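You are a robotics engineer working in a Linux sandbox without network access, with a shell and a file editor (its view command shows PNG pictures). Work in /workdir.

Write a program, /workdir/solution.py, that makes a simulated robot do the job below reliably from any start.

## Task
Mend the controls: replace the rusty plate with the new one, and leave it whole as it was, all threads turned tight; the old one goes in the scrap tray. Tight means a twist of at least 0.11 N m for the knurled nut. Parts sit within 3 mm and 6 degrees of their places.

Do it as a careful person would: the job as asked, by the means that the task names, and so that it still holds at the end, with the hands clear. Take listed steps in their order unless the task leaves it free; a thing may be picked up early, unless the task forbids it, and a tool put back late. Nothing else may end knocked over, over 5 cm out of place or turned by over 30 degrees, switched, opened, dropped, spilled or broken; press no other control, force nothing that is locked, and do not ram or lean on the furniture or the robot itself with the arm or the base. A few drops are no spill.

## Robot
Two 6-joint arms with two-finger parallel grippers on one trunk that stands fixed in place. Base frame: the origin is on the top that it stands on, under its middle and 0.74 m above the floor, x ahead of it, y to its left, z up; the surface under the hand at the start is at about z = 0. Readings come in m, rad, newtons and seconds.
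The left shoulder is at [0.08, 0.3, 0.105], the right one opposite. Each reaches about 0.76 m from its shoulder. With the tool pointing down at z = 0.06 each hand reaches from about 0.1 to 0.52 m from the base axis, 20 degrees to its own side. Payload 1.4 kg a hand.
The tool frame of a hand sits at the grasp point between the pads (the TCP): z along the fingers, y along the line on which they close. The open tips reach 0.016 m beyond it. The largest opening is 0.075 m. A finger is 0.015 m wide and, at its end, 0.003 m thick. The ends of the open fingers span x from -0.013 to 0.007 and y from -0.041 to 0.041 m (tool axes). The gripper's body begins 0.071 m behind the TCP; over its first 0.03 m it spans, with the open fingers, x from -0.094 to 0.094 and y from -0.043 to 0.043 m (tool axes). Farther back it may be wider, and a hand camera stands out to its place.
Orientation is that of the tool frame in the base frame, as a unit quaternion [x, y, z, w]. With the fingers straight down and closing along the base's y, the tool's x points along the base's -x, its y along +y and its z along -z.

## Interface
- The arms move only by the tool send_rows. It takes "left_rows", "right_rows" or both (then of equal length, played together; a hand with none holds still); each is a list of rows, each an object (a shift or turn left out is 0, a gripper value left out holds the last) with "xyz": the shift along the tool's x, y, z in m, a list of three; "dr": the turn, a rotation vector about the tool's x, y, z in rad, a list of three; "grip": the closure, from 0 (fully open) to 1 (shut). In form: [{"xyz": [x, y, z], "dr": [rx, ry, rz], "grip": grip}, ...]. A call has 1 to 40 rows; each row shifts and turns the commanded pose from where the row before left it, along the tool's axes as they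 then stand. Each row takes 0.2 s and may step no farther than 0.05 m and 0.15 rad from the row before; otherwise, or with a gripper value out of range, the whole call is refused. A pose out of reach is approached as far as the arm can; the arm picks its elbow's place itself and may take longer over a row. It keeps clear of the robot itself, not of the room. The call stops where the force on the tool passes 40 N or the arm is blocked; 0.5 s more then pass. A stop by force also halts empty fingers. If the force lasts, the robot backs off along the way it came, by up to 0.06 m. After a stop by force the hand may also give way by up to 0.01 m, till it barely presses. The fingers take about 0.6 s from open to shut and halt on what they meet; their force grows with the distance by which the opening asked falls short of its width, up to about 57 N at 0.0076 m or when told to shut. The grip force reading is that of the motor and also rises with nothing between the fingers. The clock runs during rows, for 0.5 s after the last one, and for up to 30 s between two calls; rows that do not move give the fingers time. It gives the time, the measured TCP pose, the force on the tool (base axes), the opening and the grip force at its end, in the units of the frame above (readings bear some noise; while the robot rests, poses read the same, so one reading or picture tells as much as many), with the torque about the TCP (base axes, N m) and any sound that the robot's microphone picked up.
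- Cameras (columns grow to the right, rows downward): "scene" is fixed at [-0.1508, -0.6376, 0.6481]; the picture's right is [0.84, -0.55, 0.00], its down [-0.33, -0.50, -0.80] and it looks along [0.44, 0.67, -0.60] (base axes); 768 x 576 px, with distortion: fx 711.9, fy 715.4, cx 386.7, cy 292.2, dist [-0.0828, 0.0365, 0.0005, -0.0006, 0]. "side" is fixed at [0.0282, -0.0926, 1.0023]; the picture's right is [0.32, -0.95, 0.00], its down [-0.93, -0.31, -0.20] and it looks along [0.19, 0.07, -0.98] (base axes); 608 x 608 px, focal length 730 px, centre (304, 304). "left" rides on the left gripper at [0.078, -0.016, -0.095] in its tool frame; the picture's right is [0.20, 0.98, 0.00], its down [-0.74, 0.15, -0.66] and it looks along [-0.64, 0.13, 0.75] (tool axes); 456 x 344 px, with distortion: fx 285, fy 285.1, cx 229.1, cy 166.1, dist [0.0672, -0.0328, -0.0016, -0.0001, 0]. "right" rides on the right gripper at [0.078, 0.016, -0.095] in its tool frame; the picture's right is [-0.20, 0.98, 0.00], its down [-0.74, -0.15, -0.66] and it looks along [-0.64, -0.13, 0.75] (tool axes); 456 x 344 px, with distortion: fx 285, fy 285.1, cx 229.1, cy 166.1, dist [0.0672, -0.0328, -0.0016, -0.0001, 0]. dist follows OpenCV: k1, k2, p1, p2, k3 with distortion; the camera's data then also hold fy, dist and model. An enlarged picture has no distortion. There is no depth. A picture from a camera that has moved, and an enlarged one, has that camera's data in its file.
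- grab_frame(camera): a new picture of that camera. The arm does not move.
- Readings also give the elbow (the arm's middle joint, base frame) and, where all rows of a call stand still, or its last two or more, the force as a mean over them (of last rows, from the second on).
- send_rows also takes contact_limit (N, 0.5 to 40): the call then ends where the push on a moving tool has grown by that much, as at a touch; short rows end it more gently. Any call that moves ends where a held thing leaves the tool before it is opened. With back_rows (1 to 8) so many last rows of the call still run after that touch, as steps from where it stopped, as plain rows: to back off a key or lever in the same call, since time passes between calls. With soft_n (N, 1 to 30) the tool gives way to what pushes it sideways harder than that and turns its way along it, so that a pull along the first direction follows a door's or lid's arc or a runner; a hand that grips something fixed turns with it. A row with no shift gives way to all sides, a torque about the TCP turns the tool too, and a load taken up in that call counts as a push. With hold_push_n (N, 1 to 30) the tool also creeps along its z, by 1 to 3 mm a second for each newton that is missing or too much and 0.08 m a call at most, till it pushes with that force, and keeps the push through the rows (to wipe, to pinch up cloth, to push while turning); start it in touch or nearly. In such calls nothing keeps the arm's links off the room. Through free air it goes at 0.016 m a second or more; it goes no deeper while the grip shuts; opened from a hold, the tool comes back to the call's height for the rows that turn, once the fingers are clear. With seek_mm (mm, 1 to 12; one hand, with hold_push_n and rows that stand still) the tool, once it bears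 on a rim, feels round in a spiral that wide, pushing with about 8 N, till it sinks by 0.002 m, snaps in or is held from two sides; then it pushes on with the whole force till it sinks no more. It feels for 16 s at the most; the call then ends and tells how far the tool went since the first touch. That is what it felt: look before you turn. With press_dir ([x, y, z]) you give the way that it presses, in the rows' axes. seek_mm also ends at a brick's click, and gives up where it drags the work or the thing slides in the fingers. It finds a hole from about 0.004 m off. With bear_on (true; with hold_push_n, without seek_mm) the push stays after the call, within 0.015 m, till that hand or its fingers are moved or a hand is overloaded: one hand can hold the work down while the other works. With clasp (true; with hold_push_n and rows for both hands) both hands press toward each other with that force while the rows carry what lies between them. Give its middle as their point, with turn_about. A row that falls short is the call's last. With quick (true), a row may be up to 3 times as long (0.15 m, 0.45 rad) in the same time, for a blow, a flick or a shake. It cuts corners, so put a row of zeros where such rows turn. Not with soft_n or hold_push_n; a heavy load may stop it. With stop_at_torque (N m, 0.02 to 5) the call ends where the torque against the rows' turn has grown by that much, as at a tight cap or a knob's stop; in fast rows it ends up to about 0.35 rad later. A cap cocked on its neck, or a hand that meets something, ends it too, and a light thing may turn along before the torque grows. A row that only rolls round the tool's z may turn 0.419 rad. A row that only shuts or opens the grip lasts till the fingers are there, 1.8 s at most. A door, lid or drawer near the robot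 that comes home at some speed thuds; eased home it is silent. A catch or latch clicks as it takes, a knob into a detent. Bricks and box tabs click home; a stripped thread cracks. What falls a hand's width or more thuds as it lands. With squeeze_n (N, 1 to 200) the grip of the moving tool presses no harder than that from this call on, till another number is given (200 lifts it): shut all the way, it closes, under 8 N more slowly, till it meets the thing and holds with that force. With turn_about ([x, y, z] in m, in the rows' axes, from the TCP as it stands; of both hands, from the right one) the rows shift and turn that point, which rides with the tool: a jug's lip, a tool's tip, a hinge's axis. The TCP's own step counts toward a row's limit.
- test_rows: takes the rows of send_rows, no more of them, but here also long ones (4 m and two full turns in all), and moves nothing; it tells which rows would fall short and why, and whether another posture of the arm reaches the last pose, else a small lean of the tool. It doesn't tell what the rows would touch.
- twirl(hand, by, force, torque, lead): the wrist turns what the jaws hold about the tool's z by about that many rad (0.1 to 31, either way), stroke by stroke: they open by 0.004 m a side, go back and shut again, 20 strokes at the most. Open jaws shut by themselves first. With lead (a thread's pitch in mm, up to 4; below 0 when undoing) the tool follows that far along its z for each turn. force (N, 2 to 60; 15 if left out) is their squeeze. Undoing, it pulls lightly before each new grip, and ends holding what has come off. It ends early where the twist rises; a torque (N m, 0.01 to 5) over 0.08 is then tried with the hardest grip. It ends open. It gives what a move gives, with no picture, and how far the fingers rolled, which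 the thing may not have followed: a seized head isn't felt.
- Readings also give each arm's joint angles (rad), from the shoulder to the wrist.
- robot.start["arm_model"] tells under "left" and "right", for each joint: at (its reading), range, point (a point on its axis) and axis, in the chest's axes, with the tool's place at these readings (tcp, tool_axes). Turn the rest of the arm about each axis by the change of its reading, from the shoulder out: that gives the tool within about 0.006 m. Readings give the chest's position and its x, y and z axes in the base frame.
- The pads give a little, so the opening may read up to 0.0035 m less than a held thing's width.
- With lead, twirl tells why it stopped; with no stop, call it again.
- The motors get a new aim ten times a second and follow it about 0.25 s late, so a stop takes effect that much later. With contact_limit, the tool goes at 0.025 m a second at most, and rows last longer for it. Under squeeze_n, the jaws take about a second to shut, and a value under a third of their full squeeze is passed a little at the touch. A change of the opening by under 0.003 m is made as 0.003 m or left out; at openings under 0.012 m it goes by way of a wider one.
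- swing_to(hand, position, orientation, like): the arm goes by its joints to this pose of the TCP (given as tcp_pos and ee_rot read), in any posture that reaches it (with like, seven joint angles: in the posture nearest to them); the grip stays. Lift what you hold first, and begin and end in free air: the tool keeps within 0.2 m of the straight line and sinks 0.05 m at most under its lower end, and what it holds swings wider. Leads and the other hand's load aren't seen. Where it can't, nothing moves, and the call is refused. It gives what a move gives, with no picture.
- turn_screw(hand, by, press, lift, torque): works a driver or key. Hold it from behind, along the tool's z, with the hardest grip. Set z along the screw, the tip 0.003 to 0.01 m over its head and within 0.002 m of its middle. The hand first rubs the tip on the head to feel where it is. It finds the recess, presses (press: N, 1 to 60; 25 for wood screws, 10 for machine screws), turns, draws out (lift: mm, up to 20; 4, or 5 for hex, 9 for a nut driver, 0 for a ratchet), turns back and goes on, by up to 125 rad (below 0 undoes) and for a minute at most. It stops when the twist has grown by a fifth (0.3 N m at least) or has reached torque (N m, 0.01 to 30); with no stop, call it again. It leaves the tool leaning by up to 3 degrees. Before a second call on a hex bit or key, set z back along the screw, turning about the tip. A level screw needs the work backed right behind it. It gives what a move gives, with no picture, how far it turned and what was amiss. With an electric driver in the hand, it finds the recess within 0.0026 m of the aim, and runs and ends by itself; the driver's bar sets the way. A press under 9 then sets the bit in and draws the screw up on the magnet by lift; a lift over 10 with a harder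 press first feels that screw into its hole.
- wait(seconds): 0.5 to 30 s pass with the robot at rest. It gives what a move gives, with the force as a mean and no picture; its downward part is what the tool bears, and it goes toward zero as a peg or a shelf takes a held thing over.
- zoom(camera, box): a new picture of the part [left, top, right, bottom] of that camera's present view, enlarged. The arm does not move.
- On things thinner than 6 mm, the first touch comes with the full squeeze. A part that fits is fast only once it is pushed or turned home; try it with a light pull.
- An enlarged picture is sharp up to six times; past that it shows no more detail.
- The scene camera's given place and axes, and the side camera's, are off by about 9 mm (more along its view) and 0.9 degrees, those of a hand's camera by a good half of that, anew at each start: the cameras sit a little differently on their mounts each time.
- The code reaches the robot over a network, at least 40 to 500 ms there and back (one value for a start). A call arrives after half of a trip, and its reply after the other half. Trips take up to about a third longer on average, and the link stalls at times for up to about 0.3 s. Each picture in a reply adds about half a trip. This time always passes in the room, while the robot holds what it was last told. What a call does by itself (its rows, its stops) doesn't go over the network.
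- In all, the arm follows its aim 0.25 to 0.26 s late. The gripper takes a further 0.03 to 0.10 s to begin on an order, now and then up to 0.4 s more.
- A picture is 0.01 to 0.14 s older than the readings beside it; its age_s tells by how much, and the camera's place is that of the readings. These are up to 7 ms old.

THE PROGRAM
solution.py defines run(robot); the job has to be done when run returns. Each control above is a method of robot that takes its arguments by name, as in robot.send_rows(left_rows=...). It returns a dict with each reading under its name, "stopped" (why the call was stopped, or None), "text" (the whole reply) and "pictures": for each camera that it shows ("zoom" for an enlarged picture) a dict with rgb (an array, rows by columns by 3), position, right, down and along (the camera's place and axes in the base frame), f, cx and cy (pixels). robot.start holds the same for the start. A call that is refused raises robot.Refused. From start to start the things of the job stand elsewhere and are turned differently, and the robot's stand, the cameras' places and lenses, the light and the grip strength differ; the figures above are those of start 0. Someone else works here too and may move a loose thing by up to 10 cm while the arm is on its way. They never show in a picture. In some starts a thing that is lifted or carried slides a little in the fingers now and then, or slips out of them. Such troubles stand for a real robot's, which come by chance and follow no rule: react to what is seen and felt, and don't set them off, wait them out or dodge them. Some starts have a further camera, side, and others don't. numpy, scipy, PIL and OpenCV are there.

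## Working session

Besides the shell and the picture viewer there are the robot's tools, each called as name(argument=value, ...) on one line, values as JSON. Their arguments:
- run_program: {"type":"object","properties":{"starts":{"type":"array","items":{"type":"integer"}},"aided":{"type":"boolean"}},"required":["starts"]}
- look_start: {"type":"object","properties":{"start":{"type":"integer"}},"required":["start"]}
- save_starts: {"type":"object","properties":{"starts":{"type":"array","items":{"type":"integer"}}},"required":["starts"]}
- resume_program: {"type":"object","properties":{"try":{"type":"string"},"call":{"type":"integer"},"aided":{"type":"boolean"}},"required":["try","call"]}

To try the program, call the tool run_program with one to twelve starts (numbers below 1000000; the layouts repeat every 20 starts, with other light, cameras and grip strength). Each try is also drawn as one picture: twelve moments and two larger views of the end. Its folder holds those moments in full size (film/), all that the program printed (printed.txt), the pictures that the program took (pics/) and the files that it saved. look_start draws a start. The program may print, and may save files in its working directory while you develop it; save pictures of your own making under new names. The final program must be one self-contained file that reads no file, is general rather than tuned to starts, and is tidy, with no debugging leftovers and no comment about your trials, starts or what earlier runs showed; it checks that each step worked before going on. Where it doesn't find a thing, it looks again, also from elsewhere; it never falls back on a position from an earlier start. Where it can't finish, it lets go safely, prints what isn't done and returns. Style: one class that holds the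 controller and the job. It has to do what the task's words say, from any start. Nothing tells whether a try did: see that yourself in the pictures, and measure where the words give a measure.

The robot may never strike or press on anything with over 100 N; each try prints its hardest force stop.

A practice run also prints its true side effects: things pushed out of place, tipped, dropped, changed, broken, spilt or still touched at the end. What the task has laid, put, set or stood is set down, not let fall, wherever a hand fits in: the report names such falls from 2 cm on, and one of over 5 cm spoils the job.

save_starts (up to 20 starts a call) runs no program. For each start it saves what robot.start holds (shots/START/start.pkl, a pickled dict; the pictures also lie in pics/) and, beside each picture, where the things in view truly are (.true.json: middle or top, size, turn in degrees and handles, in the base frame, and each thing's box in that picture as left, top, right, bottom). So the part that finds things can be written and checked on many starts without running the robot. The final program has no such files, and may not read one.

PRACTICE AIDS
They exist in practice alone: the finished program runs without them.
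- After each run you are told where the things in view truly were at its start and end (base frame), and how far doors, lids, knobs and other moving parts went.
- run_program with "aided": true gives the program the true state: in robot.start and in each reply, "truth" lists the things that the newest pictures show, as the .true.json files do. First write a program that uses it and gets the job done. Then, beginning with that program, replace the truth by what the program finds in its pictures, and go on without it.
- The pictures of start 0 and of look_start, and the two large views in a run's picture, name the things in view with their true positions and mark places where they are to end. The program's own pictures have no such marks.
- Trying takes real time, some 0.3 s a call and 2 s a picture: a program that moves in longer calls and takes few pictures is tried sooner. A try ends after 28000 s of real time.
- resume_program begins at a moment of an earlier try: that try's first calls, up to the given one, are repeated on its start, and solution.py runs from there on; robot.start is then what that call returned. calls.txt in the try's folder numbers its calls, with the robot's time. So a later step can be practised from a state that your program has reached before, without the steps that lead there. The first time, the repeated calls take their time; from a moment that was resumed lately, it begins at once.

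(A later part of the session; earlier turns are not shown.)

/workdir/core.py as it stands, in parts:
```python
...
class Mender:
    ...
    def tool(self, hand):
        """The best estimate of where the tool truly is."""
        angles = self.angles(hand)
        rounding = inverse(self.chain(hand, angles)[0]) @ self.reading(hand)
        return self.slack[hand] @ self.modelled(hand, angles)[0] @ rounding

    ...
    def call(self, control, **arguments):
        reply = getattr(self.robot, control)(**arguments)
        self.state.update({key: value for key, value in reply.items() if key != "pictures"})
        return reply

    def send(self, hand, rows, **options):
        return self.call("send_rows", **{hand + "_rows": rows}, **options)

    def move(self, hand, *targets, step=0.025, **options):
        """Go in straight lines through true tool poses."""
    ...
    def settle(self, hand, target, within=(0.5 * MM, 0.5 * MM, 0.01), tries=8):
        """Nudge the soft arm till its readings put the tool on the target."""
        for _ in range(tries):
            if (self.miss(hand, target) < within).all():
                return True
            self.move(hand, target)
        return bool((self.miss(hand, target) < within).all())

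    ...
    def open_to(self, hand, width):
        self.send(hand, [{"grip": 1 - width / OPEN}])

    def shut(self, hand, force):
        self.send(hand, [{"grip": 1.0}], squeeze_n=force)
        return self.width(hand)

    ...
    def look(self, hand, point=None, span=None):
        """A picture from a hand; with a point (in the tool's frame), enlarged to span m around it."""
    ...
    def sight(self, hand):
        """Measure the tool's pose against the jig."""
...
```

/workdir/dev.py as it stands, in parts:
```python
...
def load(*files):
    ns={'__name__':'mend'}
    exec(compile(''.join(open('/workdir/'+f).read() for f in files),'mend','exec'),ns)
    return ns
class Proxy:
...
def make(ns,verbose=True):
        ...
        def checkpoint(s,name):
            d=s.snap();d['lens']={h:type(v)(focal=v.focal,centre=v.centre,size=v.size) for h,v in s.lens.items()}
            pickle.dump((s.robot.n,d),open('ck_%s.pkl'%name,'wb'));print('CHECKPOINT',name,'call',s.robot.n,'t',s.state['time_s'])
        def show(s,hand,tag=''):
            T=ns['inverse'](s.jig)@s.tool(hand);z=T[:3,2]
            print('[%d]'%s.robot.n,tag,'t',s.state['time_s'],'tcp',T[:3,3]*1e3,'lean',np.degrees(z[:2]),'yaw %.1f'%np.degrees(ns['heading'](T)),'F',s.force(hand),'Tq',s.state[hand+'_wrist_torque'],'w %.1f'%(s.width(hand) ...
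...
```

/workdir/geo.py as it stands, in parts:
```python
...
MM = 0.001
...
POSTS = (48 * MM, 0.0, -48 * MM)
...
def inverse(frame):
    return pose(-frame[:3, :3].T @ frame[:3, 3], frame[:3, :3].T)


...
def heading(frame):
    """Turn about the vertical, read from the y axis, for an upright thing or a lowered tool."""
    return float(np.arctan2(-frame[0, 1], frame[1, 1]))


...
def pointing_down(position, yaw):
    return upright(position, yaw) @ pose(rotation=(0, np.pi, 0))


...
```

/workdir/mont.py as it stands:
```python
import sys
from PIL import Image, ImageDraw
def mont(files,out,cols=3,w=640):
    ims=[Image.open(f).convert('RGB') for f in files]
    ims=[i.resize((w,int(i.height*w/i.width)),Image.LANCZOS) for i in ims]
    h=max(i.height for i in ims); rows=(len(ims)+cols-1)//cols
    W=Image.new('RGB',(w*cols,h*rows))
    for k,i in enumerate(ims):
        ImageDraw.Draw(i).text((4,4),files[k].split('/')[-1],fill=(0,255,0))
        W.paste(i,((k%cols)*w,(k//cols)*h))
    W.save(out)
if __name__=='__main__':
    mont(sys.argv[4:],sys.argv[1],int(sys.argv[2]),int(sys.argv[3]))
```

View /workdir/v/a.png

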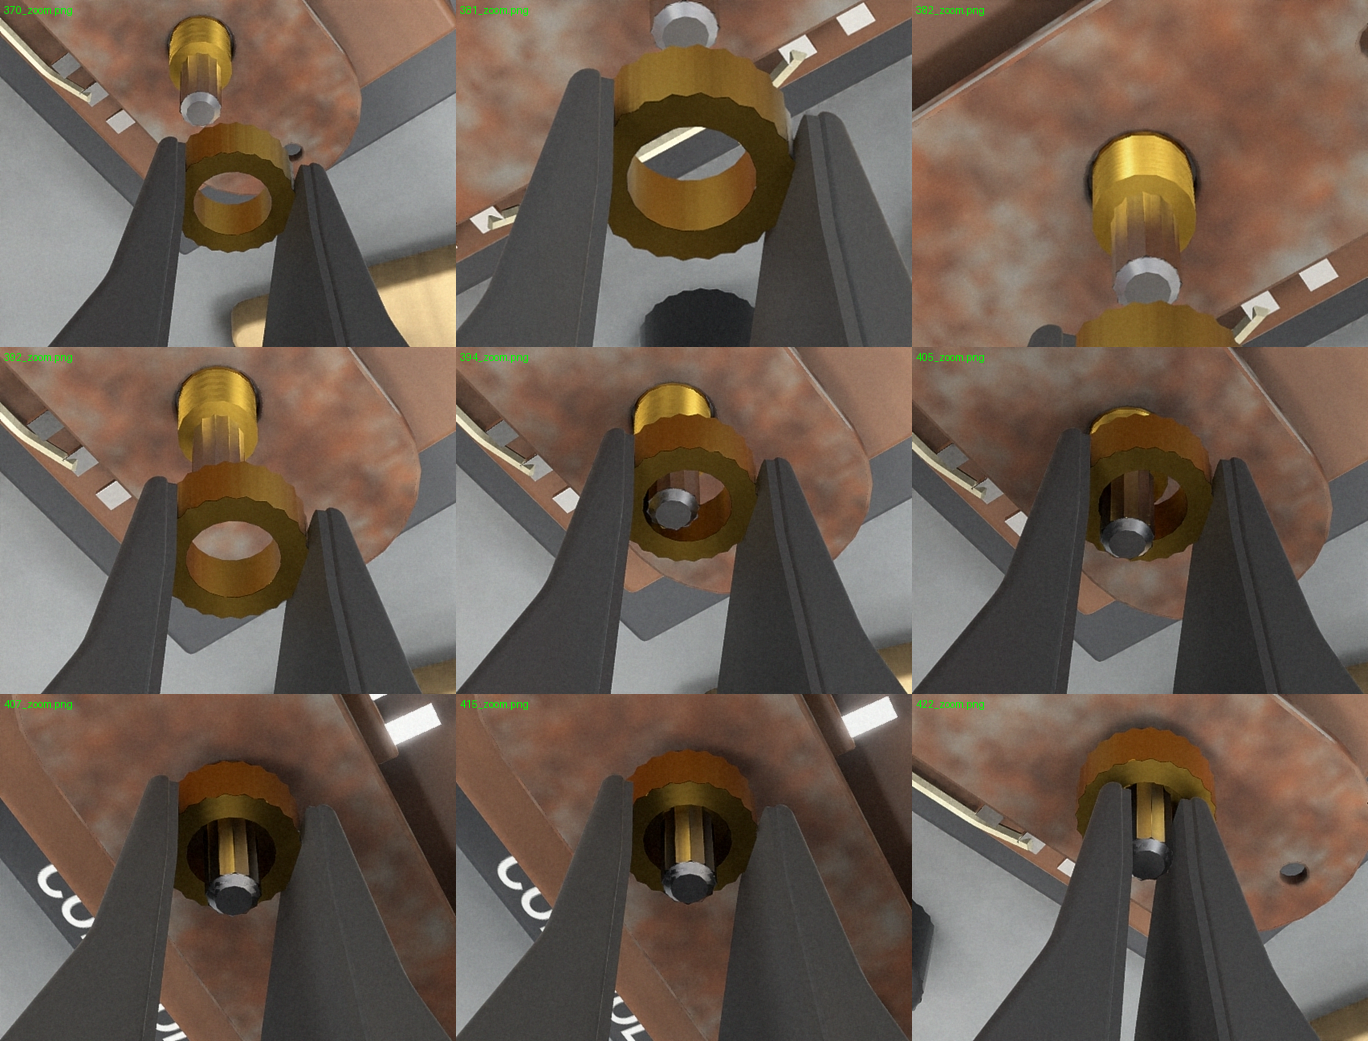

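```bash
cd /workdir && cat > solution.py <<'E'
import sys; sys.path.insert(0,'/workdir')
import dev
ns=dev.load('geo.py','core.py');globals().update({k:v for k,v in ns.items() if not k.startswith('__')})
def run(robot):
    m=dev.make(ns)(robot,'010_start5/ck_snug.pkl');h='left'
    y=POSTS[0]
    P=lambda yaw,z,dx=0: m.jig@pointing_down((dx,y,z),yaw)
    def roll(a,b,z0,z1,**o):
        n=int(np.ceil(abs(b-a)/0.11));return m.move(h,*[P(a+(b-a)*k/n,z0+(z1-z0)*k/n) for k in range(1,n+1)],**o)
    def nut(): print('    ',[(t['centre'],t['yaw'],t['tilt'],t['foot_top_z']) for t in m.robot.truth if 'nut' in t['name'] and t['centre'][1]>0.06])
    lo,hi=-0.8-1.5,-0.8+1.5
    z=0.0612
    m.open_to(h,0.028)
    for k in range(16):
        if k: m.open_to(h,0.026);roll(lo,hi,z,z)
        m.settle(h,P(hi,z),(1*MM,1*MM,0.02),3)
        m.shut(h,20);m.show(h,'shut');m.checkpoint('s%d'%k)
        r=roll(hi,lo,z,z,stop_at_torque=0.12);m.show(h,'rolled');m.look(h,(0,0,10*MM),0.05);nut()
        if r['stopped']: break
    m.checkpoint('snug')
E
```

```text
(no output)
```

resume_program(try="010_start5", call=371, aided=true)

```text
start 5: the program ran to its end; ended at 868 s after 107 calls; force stops 0; side effects: cp nut0 is still touched; picture: runs/011_start5/film.png
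truly, at the start (base frame, m): new plate middle [0.337, 0.251, 0.02], turned -108.0 degrees; knurled nut middle [0.282, 0.078, 0.047], turned -90.0 degrees; dome knob middle [0.282, 0.078, 0.062], turned -90.0 degrees; knurled nut middle [0.282, 0.03, 0.047], turned -90.0 degrees; dome knob middle [0.282, 0.03, 0.062], turned -90.0 degrees; knurled nut middle [0.282, -0.018, 0.047], turned -90.0 degrees; dome knob middle [0.282, -0.018, 0.062], turned -90.0 degrees; rusty plate middle [0.282, 0.03, 0.043], turned -90.0 degrees; scrap tray top [0.255, -0.243, 0.004], turned -75.0 degrees; control parts board middle [0.291, 0.265, 0.01], turned -108.0 degrees; scrap tray middle [0.255, -0.243, 0.014], turned -75.0 degrees; yellow patch lead middle [0.403, -0.516, 0.003]; blue patch lead middle [0.321, -0.516, 0.003]; red patch lead middle [0.239, -0.517, 0.003]; control jig middle [0.282, 0.03, 0.032], turned -90.0 degrees; control leaflet middle [0.565, 0.017, 0.133], turned -95.0 degrees
truly, at the end (base frame, m): new plate middle [0.337, 0.251, 0.02], turned -108.0 degrees; knurled nut middle [0.282, 0.078, 0.047], turned -146.0 degrees; dome knob middle [0.361, 0.082, 0.009], turned -90.0 degrees; knurled nut middle [0.282, 0.03, 0.047], turned -90.0 degrees; dome knob middle [0.362, 0.033, 0.009], turned -90.0 degrees; knurled nut middle [0.282, -0.018, 0.047], turned -90.0 degrees; dome knob middle [0.362, -0.016, 0.009], turned -90.0 degrees; rusty plate middle [0.282, 0.03, 0.043], turned -90.0 degrees; scrap tray top [0.255, -0.243, 0.004], turned -75.0 degrees; control jig middle [0.282, 0.03, 0.032], turned -90.0 degrees; scrap tray middle [0.255, -0.243, 0.014], turned -75.0 degrees; control parts board middle [0.291, 0.265, 0.01], turned -108.0 degrees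; red patch lead middle [0.239, -0.517, 0.003]; blue patch lead middle [0.321, -0.516, 0.003]; yellow patch lead middle [0.403, -0.516, 0.003]; blue plug middle [0.301, -0.6, 0.006], turned 125.0 degrees
 -0.09, 0.06] w 15.0 17.1
     [([0.282, 0.078, 0.048], -100.0, 0, [0.045, 0.051])]
[438] shut t 730.5 tcp [ 0.87 47.63 62.25] lean [ 0.17 -0.34] yaw 40.5 F [-1.7  1.2 -0.1] Tq [0.02, -0.01, -0.01] w 15.0 16.2
CHECKPOINT s9 call 438 t 730.5
[439] rolled t 738.3 tcp [ 0.77 47.4  62.55] lean [-0.17  0.2 ] yaw -131.3 F [ 3.2 -2.8  1.9] Tq [-0.07, -0.07, 0.06] w 14.7 16.6
     [([0.282, 0.078, 0.048], 92.0, 0, [0.044, 0.051])]
[445] shut t 750.3 tcp [ 1.07 47.4  61.82] lean [ 0.39 -0.26] yaw 40.6 F [ 0.4 -0.7 -0.3] Tq [0.08, 0.01, 0.03] w 15.0 17.0
CHECKPOINT s10 call 445 t 750.3
[446] rolled t 759.6 tcp [ 0.5  47.76 62.08] lean [0.24 0.12] yaw -131.1 F [ 1.2 -1.5  0.2] Tq [0.03, 0.05, 0.08] w 15.0 16.2
     [([0.282, 0.078, 0.047], -81.0, 0, [0.044, 0.051])]
[452] shut t 771.6 tcp [ 1.78 47.98 61.88] lean [ 0.32 -0.39] yaw 40.4 F [ 0.6 -1.2 -0.4] Tq [0.0, -0.06, 0.03] w 15.0 16.1
CHECKPOINT s11 call 452 t 771.6
[453] rolled t 781.8 tcp [ 1.66 48.37 62.4 ] lean [0.39 0.31] yaw -130.2 F [ 2.7 -2.7  2. ] Tq [-0.05, -0.1, 0.14] w 15.0 16.4
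     [([0.282, 0.078, 0.047], -140.0, 0, [0.044, 0.05])]
[457] shut t 791.7 tcp [ 1.06 47.64 60.33] lean [-0.01 -0.13] yaw 39.5 F [ 1.5 -2.   0.4] Tq [0.06, 0.05, 0.01] w 15.0 16.3
CHECKPOINT s12 call 457 t 791.7
[458] rolled t 802.7 tcp [ 1.26 48.11 61.34] lean [0.08 0.17] yaw -130.5 F [ 3.1 -3.1  1.1] Tq [0.02, -0.08, 0.14] w 15.0 16.4
     [([0.282, 0.078, 0.047], -142.0, 0, [0.044, 0.05])]
[464] shut t 814.8 tcp [ 1.12 47.45 61.78] lean [ 0.28 -0.3 ] yaw 40.7 F [1.4 0.  0.8] Tq [0.01, -0.05, 0.0] w 15.0 15.9
CHECKPOINT s13 call 464 t 814.8
[465] rolled t 825.4 tcp [ 2.08 49.54 62.37] lean [0.2  0.25] yaw -130.9 F [ 2.3 -4.3  0.5] Tq [0.0, -0.07, 0.16] w 15.0 16.9
     [([0.282, 0.078, 0.047], -144.0, 0, [0.044, 0.05])]
[470] shut t 836.5 tcp [ 1.6  47.85 60.85] lean [ 0.24 -0.18] yaw 40.4 F [ 0.5 -1.7  0.1] Tq [0.03, -0.02, -0.03] w 15.0 16.0
CHECKPOINT s14 call 470 t 836.5
[471] rolled t 845.9 tcp [ 1.38 48.6  61.12] lean [ 0.54 -0.24] yaw -130.7 F [ 3.7 -4.3  1.3] Tq [0.07, -0.01, 0.13] w 15.0 16.7
     [([0.282, 0.078, 0.047], -145.0, 0, [0.044, 0.05])]
[476] shut t 857.2 tcp [ 0.57 47.94 61.35] lean [ 0.34 -0.15] yaw 40.5 F [-4.   0.6 -0.3] Tq [0.09, -0.03, -0.02] w 15.0 16.4
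CHECKPOINT s15 call 476 t 857.2
[477] rolled t 866.9 tcp [ 2.67 50.2  61.7 ] lean [0.19 0.  ] yaw -130.7 F [ 2.7 -3.   2.1] Tq [0.01, 0.01, 0.14] w 15.0 16.1
     [([0.282, 0.078, 0.047], -146.0, 0, [0.044, 0.05])]
CHECKPOINT snug call 478 t 866.9
```

```bash
cd /workdir && grep -E "rolled" runs/011_start5/printed.txt | cut -c1-170 | head -9; cat > solution.py <<'E'
import sys; sys.path.insert(0,'/workdir')
import dev
ns=dev.load('geo.py','core.py');globals().update({k:v for k,v in ns.items() if not k.startswith('__')})
def run(robot):
    m=dev.make(ns)(robot,'011_start5/ck_snug.pkl');h='left'
    y=POSTS[0]
    P=lambda yaw,z,dx=0: m.jig@pointing_down((dx,y,z),yaw)
    def roll(a,b,z0,z1,**o):
        n=int(np.ceil(abs(b-a)/0.11));return m.move(h,*[P(a+(b-a)*k/n,z0+(z1-z0)*k/n) for k in range(1,n+1)],**o)
    def nut(): print('    ',[(t['centre'],t['yaw'],t['tilt'],t['foot_top_z']) for t in m.robot.truth if 'nut' in t['name'] and t['centre'][1]>0.06])
    lo,hi=-0.8-1.5,-0.8+1.5
    z=0.0612
    m.open_to(h,0.028);roll(lo,0,z,z);m.settle(h,P(0,z))
    for k in range(4):
        m.send(h,[{'dr':[0,0,0.05]}]);print('free',m.state['left_wrist_torque'],'%.1f'%np.degrees(heading(m.tool(h))))
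    m.shut(h,200);m.show(h,'shut')
    for k in range(14):
        m.send(h,[{'dr':[0,0,0.05]}]);print('grip',m.state['left_wrist_torque'],'%.1f'%np.degrees(heading(m.tool(h))),end='');m.look(h,(0,0,10*MM),0.05);nut()
    a=heading(inverse(m.jig)@m.tool(h))
    roll(a,lo,z,z);m.show(h,'rolled');m.look(h,(0,0,10*MM),0.05);nut()
    m.call('wait',seconds=1);m.show(h,'wait')
    m.checkpoint('tight')
    for k in range(14):
        m.send(h,[{'dr':[0,0,-0.05]}]);print('back',m.state['left_wrist_torque'],'%.1f'%np.degrees(heading(m.tool(h))),end='');m.look(h,(0,0,10*MM),0.05);nut()
E
```

```text
[376] rolled t 551.9 tcp [ 0.81 47.53 61.33] lean [-0.47 -0.17] yaw -131.5 F [-1.   0.7  0.8] Tq [-0.05, -0.08, 0.07] w 15.0 16.9
[384] rolled t 573.9 tcp [ 1.12 47.8  62.99] lean [-0.28 -0.59] yaw -131.4 F [ 1.7 -3.   1.1] Tq [0.0, -0.11, 0.05] w 15.0 16.8
[391] rolled t 596.4 tcp [ 1.13 47.6  61.51] lean [ 0.09 -0.05] yaw -131.4 F [ 3.5 -4.3  3.3] Tq [-0.02, 0.06, 0.07] w 15.0 16.8
[397] rolled t 616.9 tcp [ 1.08 47.89 61.41] lean [ 0.14 -0.41] yaw -131.3 F [ 3.8 -4.2  1.8] Tq [-0.01, -0.01, 0.06] w 15.0 16.1
[404] rolled t 638.2 tcp [ 0.99 47.66 61.15] lean [-0.22 -0.2 ] yaw -131.0 F [ 2.9 -3.7  2. ] Tq [0.02, -0.09, 0.06] w 15.0 16.4
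[410] rolled t 657.4 tcp [ 0.73 47.   61.59] lean [ 0.13 -0.42] yaw -131.1 F [ 2.2 -2.3  1.3] Tq [-0.06, 0.0, 0.07] w 15.0 16.8
[417] rolled t 677.0 tcp [ 1.07 47.91 62.56] lean [ 0.24 -0.12] yaw -131.0 F [-2.3  3.3 -0.6] Tq [-0.06, -0.13, 0.09] w 14.7 16.4
[424] rolled t 696.2 tcp [ 0.95 47.21 62.29] lean [-0.26  0.15] yaw -131.0 F [ 3.  -2.3  2.7] Tq [-0.15, -0.11, 0.03] w 14.7 16.7
[432] rolled t 718.5 tcp [ 0.68 47.49 62.29] lean [ 0.08 -0.07] yaw -131.1 F [ 0.8 -1.4  0.8] Tq [-0.02, -0.09, 0.06] w 15.0 17.1
```

resume_program(try="011_start5", call=478, aided=true)

```text
start 5: the program ran to its end; ended at 930 s after 70 calls; force stops 0; side effects: cp jig is still touched; picture: runs/012_start5/film.png
truly, at the start (base frame, m): new plate middle [0.337, 0.251, 0.02], turned -108.0 degrees; knurled nut middle [0.282, 0.078, 0.047], turned -90.0 degrees; dome knob middle [0.282, 0.078, 0.062], turned -90.0 degrees; knurled nut middle [0.282, 0.03, 0.047], turned -90.0 degrees; dome knob middle [0.282, 0.03, 0.062], turned -90.0 degrees; knurled nut middle [0.282, -0.018, 0.047], turned -90.0 degrees; dome knob middle [0.282, -0.018, 0.062], turned -90.0 degrees; rusty plate middle [0.282, 0.03, 0.043], turned -90.0 degrees; scrap tray top [0.255, -0.243, 0.004], turned -75.0 degrees; control parts board middle [0.291, 0.265, 0.01], turned -108.0 degrees; scrap tray middle [0.255, -0.243, 0.014], turned -75.0 degrees; yellow patch lead middle [0.403, -0.516, 0.003]; blue patch lead middle [0.321, -0.516, 0.003]; red patch lead middle [0.239, -0.517, 0.003]; control jig middle [0.282, 0.03, 0.032], turned -90.0 degrees; control leaflet middle [0.565, 0.017, 0.133], turned -95.0 degrees
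truly, at the end (base frame, m): new plate middle [0.337, 0.251, 0.02], turned -108.0 degrees; knurled nut middle [0.282, 0.079, 0.047], turned -146.0 degrees; dome knob middle [0.361, 0.082, 0.009], turned -90.0 degrees; knurled nut middle [0.282, 0.031, 0.047], turned -90.0 degrees; dome knob middle [0.362, 0.033, 0.009], turned -90.0 degrees; knurled nut middle [0.282, -0.017, 0.047], turned -90.0 degrees; dome knob middle [0.362, -0.016, 0.009], turned -90.0 degrees; rusty plate middle [0.282, 0.031, 0.043], turned -90.0 degrees; scrap tray top [0.255, -0.243, 0.004], turned -75.0 degrees; control jig middle [0.282, 0.031, 0.032], turned -90.0 degrees; scrap tray middle [0.255, -0.243, 0.014], turned -75.0 degrees; control parts board middle [0.291, 0.265, 0.01], turned -108.0 degrees; red patch lead middle [0.239, -0.517, 0.003]; blue patch lead middle [0.321, -0.516, 0.003]; yellow patch lead middle [0.403, -0.516, 0.003]; blue plug middle [0.301, -0.6, 0.006], turned 125.0 degrees
17.4     [([0.282, 0.079, 0.047], -146.0, 0, [0.044, 0.05])]
grip [0.05, 0.04, 0.17] -20.2     [([0.282, 0.079, 0.047], -146.0, 0, [0.044, 0.05])]
grip [0.14, 0.04, 0.15] -23.4     [([0.282, 0.079, 0.047], -146.0, 0, [0.044, 0.05])]
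grip [0.02, -0.12, 0.17] -26.4     [([0.282, 0.079, 0.047], -146.0, 0, [0.044, 0.05])]
grip [0.15, -0.08, 0.15] -29.4     [([0.282, 0.079, 0.047], -146.0, 0, [0.044, 0.05])]
grip [0.15, -0.04, 0.13] -32.3     [([0.282, 0.079, 0.047], -146.0, 0, [0.044, 0.05])]
grip [-0.03, 0.03, 0.13] -35.1     [([0.282, 0.079, 0.047], -146.0, 0, [0.044, 0.05])]
grip [0.09, -0.09, 0.15] -38.1     [([0.282, 0.079, 0.047], -146.0, 0, [0.044, 0.05])]
grip [-0.02, 0.02, 0.19] -41.0     [([0.282, 0.079, 0.047], -146.0, 0, [0.044, 0.05])]
grip [-0.08, -0.12, 0.12] -43.6     [([0.282, 0.079, 0.047], -146.0, 0, [0.044, 0.05])]
grip [0.15, -0.06, 0.16] -46.0     [([0.282, 0.079, 0.047], -146.0, 0, [0.044, 0.05])]
[518] rolled t 907.3 tcp [ 0.17 46.74 65.82] lean [ 0.09 -0.29] yaw -132.4 F [ 1.3 -1.6  4.9] Tq [0.01, 0.13, 0.16] w 5.7 55.8
     [([0.282, 0.079, 0.047], -146.0, 0, [0.044, 0.05])]
[520] wait t 909.5 tcp [ 0.29 46.87 65.81] lean [ 0.1  -0.29] yaw -132.4 F [ 1.5 -2.   4.5] Tq [0.04, 0.26, 0.1] w 5.4 56.3
CHECKPOINT tight call 520 t 909.5
back [-0.03, 0.22, -0.16] -128.3     [([0.282, 0.079, 0.047], -146.0, 0, [0.044, 0.05])]
back [0.03, 0.14, -0.25] -125.8     [([0.282, 0.079, 0.047], -146.0, 0, [0.044, 0.05])]
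back [0.08, 0.16, -0.21] -123.0     [([0.282, 0.079, 0.047], -146.0, 0, [0.044, 0.05])]
back [0.08, 0.13, -0.18] -120.5     [([0.282, 0.079, 0.047], -146.0, 0, [0.044, 0.05])]
back [0.18, 0.27, -0.19] -117.4     [([0.282, 0.079, 0.047], -146.0, 0, [0.044, 0.05])]
back [0.18, 0.07, -0.23] -114.4     [([0.282, 0.079, 0.047], -146.0, 0, [0.044, 0.05])]
back [0.13, 0.14, -0.16] -111.5     [([0.282, 0.079, 0.047], -146.0, 0, [0.044, 0.05])]
back [0.2, 0.24, -0.15] -108.6     [([0.282, 0.079, 0.047], -146.0, 0, [0.044, 0.05])]
back [0.07, 0.27, -0.12] -105.5     [([0.282, 0.079, 0.047], -146.0, 0, [0.044, 0.05])]
back [0.14, 0.31, -0.18] -103.1     [([0.282, 0.079, 0.047], -146.0, 0, [0.044, 0.05])]
back [0.23, 0.34, -0.2] -100.3     [([0.282, 0.079, 0.047], -146.0, 0, [0.044, 0.05])]
back [0.22, 0.42, -0.18] -97.6     [([0.282, 0.079, 0.047], -146.0, 0, [0.044, 0.05])]
back [0.09, 0.24, -0.22] -95.3     [([0.282, 0.079, 0.047], -146.0, 0, [0.044, 0.05])]
back [0.09, 0.22, -0.21] -91.9     [([0.282, 0.079, 0.047], -146.0, 0, [0.044, 0.05])]
```

```bash
cd /workdir && cut -c1-170 runs/012_start5/printed.txt
```

```text
resumed 866.9 867.2
free [0.02, -0.02, 0.07] 1.3
free [-0.04, 0.0, 0.03] -1.5
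free [0.02, -0.02, 0.05] -4.5
free [-0.05, 0.01, 0.04] -7.4
[489] shut t 883.0 tcp [ 0.25 47.75 65.35] lean [ 0.39 -0.87] yaw -11.1 F [-1.1  0.1  1.4] Tq [0.2, -0.07, -0.09] w 5.4 55.8
grip [0.08, -0.07, 0.17] -9.8     [([0.282, 0.079, 0.047], -146.0, 0, [0.044, 0.05])]
grip [0.27, 0.1, 0.12] -11.8     [([0.282, 0.079, 0.047], -146.0, 0, [0.044, 0.05])]
grip [0.19, 0.05, 0.11] -14.8     [([0.282, 0.079, 0.047], -146.0, 0, [0.044, 0.05])]
grip [0.07, -0.09, 0.17] -17.4     [([0.282, 0.079, 0.047], -146.0, 0, [0.044, 0.05])]
grip [0.05, 0.04, 0.17] -20.2     [([0.282, 0.079, 0.047], -146.0, 0, [0.044, 0.05])]
grip [0.14, 0.04, 0.15] -23.4     [([0.282, 0.079, 0.047], -146.0, 0, [0.044, 0.05])]
grip [0.02, -0.12, 0.17] -26.4     [([0.282, 0.079, 0.047], -146.0, 0, [0.044, 0.05])]
grip [0.15, -0.08, 0.15] -29.4     [([0.282, 0.079, 0.047], -146.0, 0, [0.044, 0.05])]
grip [0.15, -0.04, 0.13] -32.3     [([0.282, 0.079, 0.047], -146.0, 0, [0.044, 0.05])]
grip [-0.03, 0.03, 0.13] -35.1     [([0.282, 0.079, 0.047], -146.0, 0, [0.044, 0.05])]
grip [0.09, -0.09, 0.15] -38.1     [([0.282, 0.079, 0.047], -146.0, 0, [0.044, 0.05])]
grip [-0.02, 0.02, 0.19] -41.0     [([0.282, 0.079, 0.047], -146.0, 0, [0.044, 0.05])]
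grip [-0.08, -0.12, 0.12] -43.6     [([0.282, 0.079, 0.047], -146.0, 0, [0.044, 0.05])]
grip [0.15, -0.06, 0.16] -46.0     [([0.282, 0.079, 0.047], -146.0, 0, [0.044, 0.05])]
[518] rolled t 907.3 tcp [ 0.17 46.74 65.82] lean [ 0.09 -0.29] yaw -132.4 F [ 1.3 -1.6  4.9] Tq [0.01, 0.13, 0.16] w 5.7 55.8
     [([0.282, 0.079, 0.047], -146.0, 0, [0.044, 0.05])]
[520] wait t 909.5 tcp [ 0.29 46.87 65.81] lean [ 0.1  -0.29] yaw -132.4 F [ 1.5 -2.   4.5] Tq [0.04, 0.26, 0.1] w 5.4 56.3
CHECKPOINT tight call 520 t 909.5
back [-0.03, 0.22, -0.16] -128.3     [([0.282, 0.079, 0.047], -146.0, 0, [0.044, 0.05])]
back [0.03, 0.14, -0.25] -125.8     [([0.282, 0.079, 0.047], -146.0, 0, [0.044, 0.05])]
back [0.08, 0.16, -0.21] -123.0     [([0.282, 0.079, 0.047], -146.0, 0, [0.044, 0.05])]
back [0.08, 0.13, -0.18] -120.5     [([0.282, 0.079, 0.047], -146.0, 0, [0.044, 0.05])]
back [0.18, 0.27, -0.19] -117.4     [([0.282, 0.079, 0.047], -146.0, 0, [0.044, 0.05])]
back [0.18, 0.07, -0.23] -114.4     [([0.282, 0.079, 0.047], -146.0, 0, [0.044, 0.05])]
back [0.13, 0.14, -0.16] -111.5     [([0.282, 0.079, 0.047], -146.0, 0, [0.044, 0.05])]
back [0.2, 0.24, -0.15] -108.6     [([0.282, 0.079, 0.047], -146.0, 0, [0.044, 0.05])]
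back [0.07, 0.27, -0.12] -105.5     [([0.282, 0.079, 0.047], -146.0, 0, [0.044, 0.05])]
back [0.14, 0.31, -0.18] -103.1     [([0.282, 0.079, 0.047], -146.0, 0, [0.044, 0.05])]
back [0.23, 0.34, -0.2] -100.3     [([0.282, 0.079, 0.047], -146.0, 0, [0.044, 0.05])]
back [0.22, 0.42, -0.18] -97.6     [([0.282, 0.079, 0.047], -146.0, 0, [0.044, 0.05])]
back [0.09, 0.24, -0.22] -95.3     [([0.282, 0.079, 0.047], -146.0, 0, [0.044, 0.05])]
back [0.09, 0.22, -0.21] -91.9     [([0.282, 0.079, 0.047], -146.0, 0, [0.044, 0.05])]
```

```bash
cd /workdir && cat > solution.py <<'E'
import sys; sys.path.insert(0,'/workdir')
import dev
ns=dev.load('geo.py','core.py');globals().update({k:v for k,v in ns.items() if not k.startswith('__')})
def run(robot):
    m=dev.make(ns)(robot,'011_start5/ck_snug.pkl');h='left'
    y=POSTS[0]
    P=lambda yaw,z,dx=0: m.jig@pointing_down((dx,y,z),yaw)
    def roll(a,b,z0,z1,**o):
        n=int(np.ceil(abs(b-a)/0.11));return m.move(h,*[P(a+(b-a)*k/n,z0+(z1-z0)*k/n) for k in range(1,n+1)],**o)
    def nut(): print('    ',[(t['centre'],t['yaw'],t['tilt'],t['foot_top_z']) for t in m.robot.truth if 'nut' in t['name'] and t['centre'][1]>0.06])
    lo,hi=-0.8-1.5,-0.8+1.5
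    z=0.0612
    m.open_to(h,0.028);roll(lo,-0.4,z,z);m.sight(h);m.settle(h,P(-0.4,z));m.sight(h);m.show(h,'ready')
    for k in range(6):
        m.send(h,[{'xyz':[0,0,0.001]}]);m.show(h,'lower')
    m.sight(h);m.show(h,'touching');m.look(h,(0,0,12*MM),0.035)
    m.send(h,[{'xyz':[0,0,-0.002]}])
    m.checkpoint('low')
    def turn(tag):
        tq=[]
        for k in range(4):
            m.send(h,[{'dr':[0,0,0.05]}]*2+[{}]*3);tq.append(m.state['left_wrist_torque'][2])
        print(tag,tq,np.mean(tq[1:]))
    turn('free');m.send(h,[{'dr':[0,0,-0.1]}]*4)
    for f in (20,30,40,50,60):
        m.shut(h,f);m.show(h,'shut');m.look(h,(0,0,12*MM),0.035)
        turn('grip %d'%f);m.show(h,'turned');m.look(h,(0,0,12*MM),0.035);nut()
        m.open_to(h,0.024);m.send(h,[{'dr':[0,0,-0.1]}]*4);m.show(h,'back')
E
```

```text
(no output)
```

resume_program(try="011_start5", call=478, aided=true)

```text
start 5: the program ran to its end; ended at 962 s after 69 calls; force stops 0; side effects: cp rusty is still touched; picture: runs/013_start5/film.png
truly, at the start (base frame, m): new plate middle [0.337, 0.251, 0.02], turned -108.0 degrees; knurled nut middle [0.282, 0.078, 0.047], turned -90.0 degrees; dome knob middle [0.282, 0.078, 0.062], turned -90.0 degrees; knurled nut middle [0.282, 0.03, 0.047], turned -90.0 degrees; dome knob middle [0.282, 0.03, 0.062], turned -90.0 degrees; knurled nut middle [0.282, -0.018, 0.047], turned -90.0 degrees; dome knob middle [0.282, -0.018, 0.062], turned -90.0 degrees; rusty plate middle [0.282, 0.03, 0.043], turned -90.0 degrees; scrap tray top [0.255, -0.243, 0.004], turned -75.0 degrees; control parts board middle [0.291, 0.265, 0.01], turned -108.0 degrees; scrap tray middle [0.255, -0.243, 0.014], turned -75.0 degrees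; yellow patch lead middle [0.403, -0.516, 0.003]; blue patch lead middle [0.321, -0.516, 0.003]; red patch lead middle [0.239, -0.517, 0.003]; control jig middle [0.282, 0.03, 0.032], turned -90.0 degrees; control leaflet middle [0.565, 0.017, 0.133], turned -95.0 degrees
truly, at the end (base frame, m): new plate middle [0.337, 0.251, 0.02], turned -108.0 degrees; knurled nut middle [0.282, 0.078, 0.047], turned -170.0 degrees; dome knob middle [0.361, 0.082, 0.009], turned -90.0 degrees; knurled nut middle [0.282, 0.03, 0.047], turned -90.0 degrees; dome knob middle [0.362, 0.033, 0.009], turned -90.0 degrees; knurled nut middle [0.282, -0.018, 0.047], turned -90.0 degrees; dome knob middle [0.362, -0.016, 0.009], turned -90.0 degrees; rusty plate middle [0.282, 0.03, 0.043], turned -90.0 degrees; scrap tray top [0.255, -0.243, 0.004], turned -75.0 degrees; control jig middle [0.282, 0.03, 0.032], turned -90.0 degrees; scrap tray middle [0.255, -0.243, 0.014], turned -75.0 degrees; control parts board middle [0.291, 0.265, 0.01], turned -108.0 degrees; red patch lead middle [0.239, -0.517, 0.003]; blue patch lead middle [0.321, -0.516, 0.003]; yellow patch lead middle [0.403, -0.516, 0.003]; blue plug middle [0.301, -0.6, 0.006], turned 125.0 degrees
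.0
CHECKPOINT low call 497 t 888.2
free [0.05, 0.04, 0.04, 0.06] 0.04666666666666667
[503] shut t 899.0 tcp [-3.25 50.   58.42] lean [-0.38  0.21] yaw -23.3 F [ 3.2 -4.3  3.8] Tq [-0.01, 0.0, 0.05] w 15.3 16.6
grip 20 [0.09, 0.04, 0.09, 0.11] 0.08
[508] turned t 907.7 tcp [-1.72 49.62 58.26] lean [-0.26 -0.2 ] yaw -44.7 F [-0.1  1.4 -0.9] Tq [-0.05, 0.0, 0.11] w 15.0 16.5
     [([0.282, 0.078, 0.047], -147.0, 0, [0.044, 0.05])]
[511] back t 910.7 tcp [-3.7  49.26 58.37] lean [-0.2  -0.07] yaw -23.4 F [ 2.5 -2.9  0.8] Tq [-0.03, 0.03, -0.05] w 24.0 0.1
[512] shut t 912.5 tcp [-3.14 50.78 58.27] lean [-0.13  0.27] yaw -23.3 F [ 1.2 -2.   1.9] Tq [0.14, 0.01, -0.03] w 15.0 27.3
grip 30 [0.03, 0.11, 0.03, 0.15] 0.09666666666666668
[517] turned t 920.9 tcp [-1.82 49.73 58.45] lean [-0.38 -0.17] yaw -44.3 F [-1.7  1.5  0.4] Tq [-0.06, -0.06, 0.15] w 14.7 27.6
     [([0.282, 0.078, 0.047], -147.0, 0, [0.044, 0.05])]
[520] back t 924.2 tcp [-3.57 49.51 58.18] lean [-0.83  0.29] yaw -23.3 F [ 3.7 -2.9  2.1] Tq [-0.05, 0.06, -0.09] w 24.6 0.2
[521] shut t 925.6 tcp [-3.09 50.2  58.35] lean [-0.48  0.34] yaw -23.3 F [ 0.6 -1.6  0.8] Tq [0.13, 0.07, -0.04] w 15.0 36.6
grip 40 [0.18, 0.12, 0.14, 0.16] 0.14
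[526] turned t 933.4 tcp [-1.77 49.61 58.51] lean [-0.48 -0.13] yaw -44.1 F [-1.7  1.3  0. ] Tq [0.06, -0.06, 0.16] w 14.7 35.2
     [([0.282, 0.078, 0.047], -149.0, 0, [0.044, 0.05])]
[529] back t 936.6 tcp [-4.06 50.41 58.15] lean [-0.49  0.23] yaw -23.4 F [-0.4 -0.8 -0.1] Tq [-0.04, 0.03, -0.09] w 24.6 0.0
[530] shut t 938.0 tcp [-3.67 50.89 58.23] lean [-0.16  0.14] yaw -23.2 F [ 1.8 -1.4  0.8] Tq [0.01, 0.19, -0.01] w 14.7 49.3
grip 50 [0.17, 0.23, 0.25, 0.17] 0.21666666666666667
[535] turned t 945.8 tcp [-3.   50.67 58.49] lean [-0.44 -0.04] yaw -44.0 F [-0.8  1.7  0.7] Tq [-0.05, 0.07, 0.17] w 14.7 49.2
     [([0.282, 0.078, 0.047], -160.0, 0, [0.044, 0.05])]
[538] back t 949.1 tcp [-4.73 49.81 58.51] lean [-0.6   0.24] yaw -23.5 F [ 1.1 -0.6  1.2] Tq [0.0, 0.02, -0.08] w 23.7 0.1
[539] shut t 950.3 tcp [-4.4  50.9  58.41] lean [-0.54  0.57] yaw -23.3 F [ 0.4 -1.3  1.3] Tq [0.14, 0.01, -0.05] w 14.4 56.2
grip 60 [0.28, 0.29, 0.38, 0.34] 0.33666666666666667
[544] turned t 958.1 tcp [-4.29 51.65 58.41] lean [-0.75  0.15] yaw -42.6 F [-0.5  1.   0.8] Tq [0.0, -0.14, 0.34] w 14.7 55.9
     [([0.282, 0.078, 0.047], -170.0, 0, [0.044, 0.05])]
[547] back t 961.8 tcp [-5.62 51.15 58.37] lean [-0.88  0.64] yaw -23.4 F [ 1.  -1.8 -0.1] Tq [-0.1, 0.03, -0.06] w 24.6 0.1
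```

```bash
cd /workdir && cut -c1-170 runs/013_start5/printed.txt | head -24; python3 mont.py v/a.png 4 400 $(ls runs/013_start5/pics/*zoom.png | tail -11) $(ls runs/012_start5/pics/*zoom.png | sed -n 2p)
```

```text
resumed 866.9 867.2
[488] ready t 879.6 tcp [ 0.65 49.04 60.89] lean [ 0.14 -0.18] yaw -23.1 F [ 0.9 -0.4  0.7] Tq [-0.02, -0.01, -0.03] w 27.9 0.1
[489] lower t 881.1 tcp [ 0.56 49.04 60.78] lean [ 0.05 -0.04] yaw -23.1 F [ 0.4 -1.   0.7] Tq [-0.03, -0.01, -0.04] w 27.9 0.0
[490] lower t 882.1 tcp [ 0.36 49.78 60.04] lean [-0.06 -0.01] yaw -22.9 F [ 0.9 -0.7  0.4] Tq [-0.03, 0.0, 0.0] w 27.9 0.0
[491] lower t 883.1 tcp [-0.89 50.16 58.86] lean [-0.27  0.14] yaw -22.9 F [ 0.9 -0.8  0.8] Tq [0.02, 0.02, -0.04] w 27.9 0.0
[492] lower t 884.2 tcp [-0.59 49.76 58.7 ] lean [-0.15  0.12] yaw -23.1 F [ 0.5 -0.5  0.9] Tq [0.01, 0.07, -0.02] w 27.9 0.0
[493] lower t 885.2 tcp [-0.3  49.53 58.23] lean [-0.06 -0.02] yaw -23.1 F [0.6 0.1 1.1] Tq [0.01, -0.01, 0.0] w 27.9 0.0
[494] lower t 886.2 tcp [-0.2  49.77 57.72] lean [-0.06 -0.01] yaw -22.9 F [ 0.7 -1.4  2.1] Tq [-0.01, 0.02, 0.01] w 27.9 0.0
[495] touching t 886.2 tcp [-0.51 50.   58.14] lean [0.05 0.01] yaw -23.0 F [ 0.7 -1.4  2.1] Tq [-0.01, 0.02, 0.01] w 27.9 0.0
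CHECKPOINT low call 497 t 888.2
free [0.05, 0.04, 0.04, 0.06] 0.04666666666666667
[503] shut t 899.0 tcp [-3.25 50.   58.42] lean [-0.38  0.21] yaw -23.3 F [ 3.2 -4.3  3.8] Tq [-0.01, 0.0, 0.05] w 15.3 16.6
grip 20 [0.09, 0.04, 0.09, 0.11] 0.08
[508] turned t 907.7 tcp [-1.72 49.62 58.26] lean [-0.26 -0.2 ] yaw -44.7 F [-0.1  1.4 -0.9] Tq [-0.05, 0.0, 0.11] w 15.0 16.5
     [([0.282, 0.078, 0.047], -147.0, 0, [0.044, 0.05])]
[511] back t 910.7 tcp [-3.7  49.26 58.37] lean [-0.2  -0.07] yaw -23.4 F [ 2.5 -2.9  0.8] Tq [-0.03, 0.03, -0.05] w 24.0 0.1
[512] shut t 912.5 tcp [-3.14 50.78 58.27] lean [-0.13  0.27] yaw -23.3 F [ 1.2 -2.   1.9] Tq [0.14, 0.01, -0.03] w 15.0 27.3
grip 30 [0.03, 0.11, 0.03, 0.15] 0.09666666666666668
[517] turned t 920.9 tcp [-1.82 49.73 58.45] lean [-0.38 -0.17] yaw -44.3 F [-1.7  1.5  0.4] Tq [-0.06, -0.06, 0.15] w 14.7 27.6
     [([0.282, 0.078, 0.047], -147.0, 0, [0.044, 0.05])]
[520] back t 924.2 tcp [-3.57 49.51 58.18] lean [-0.83  0.29] yaw -23.3 F [ 3.7 -2.9  2.1] Tq [-0.05, 0.06, -0.09] w 24.6 0.2
[521] shut t 925.6 tcp [-3.09 50.2  58.35] lean [-0.48  0.34] yaw -23.3 F [ 0.6 -1.6  0.8] Tq [0.13, 0.07, -0.04] w 15.0 36.6
grip 40 [0.18, 0.12, 0.14, 0.16] 0.14
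[526] turned t 933.4 tcp [-1.77 49.61 58.51] lean [-0.48 -0.13] yaw -44.1 F [-1.7  1.3  0. ] Tq [0.06, -0.06, 0.16] w 14.7 35.2
```

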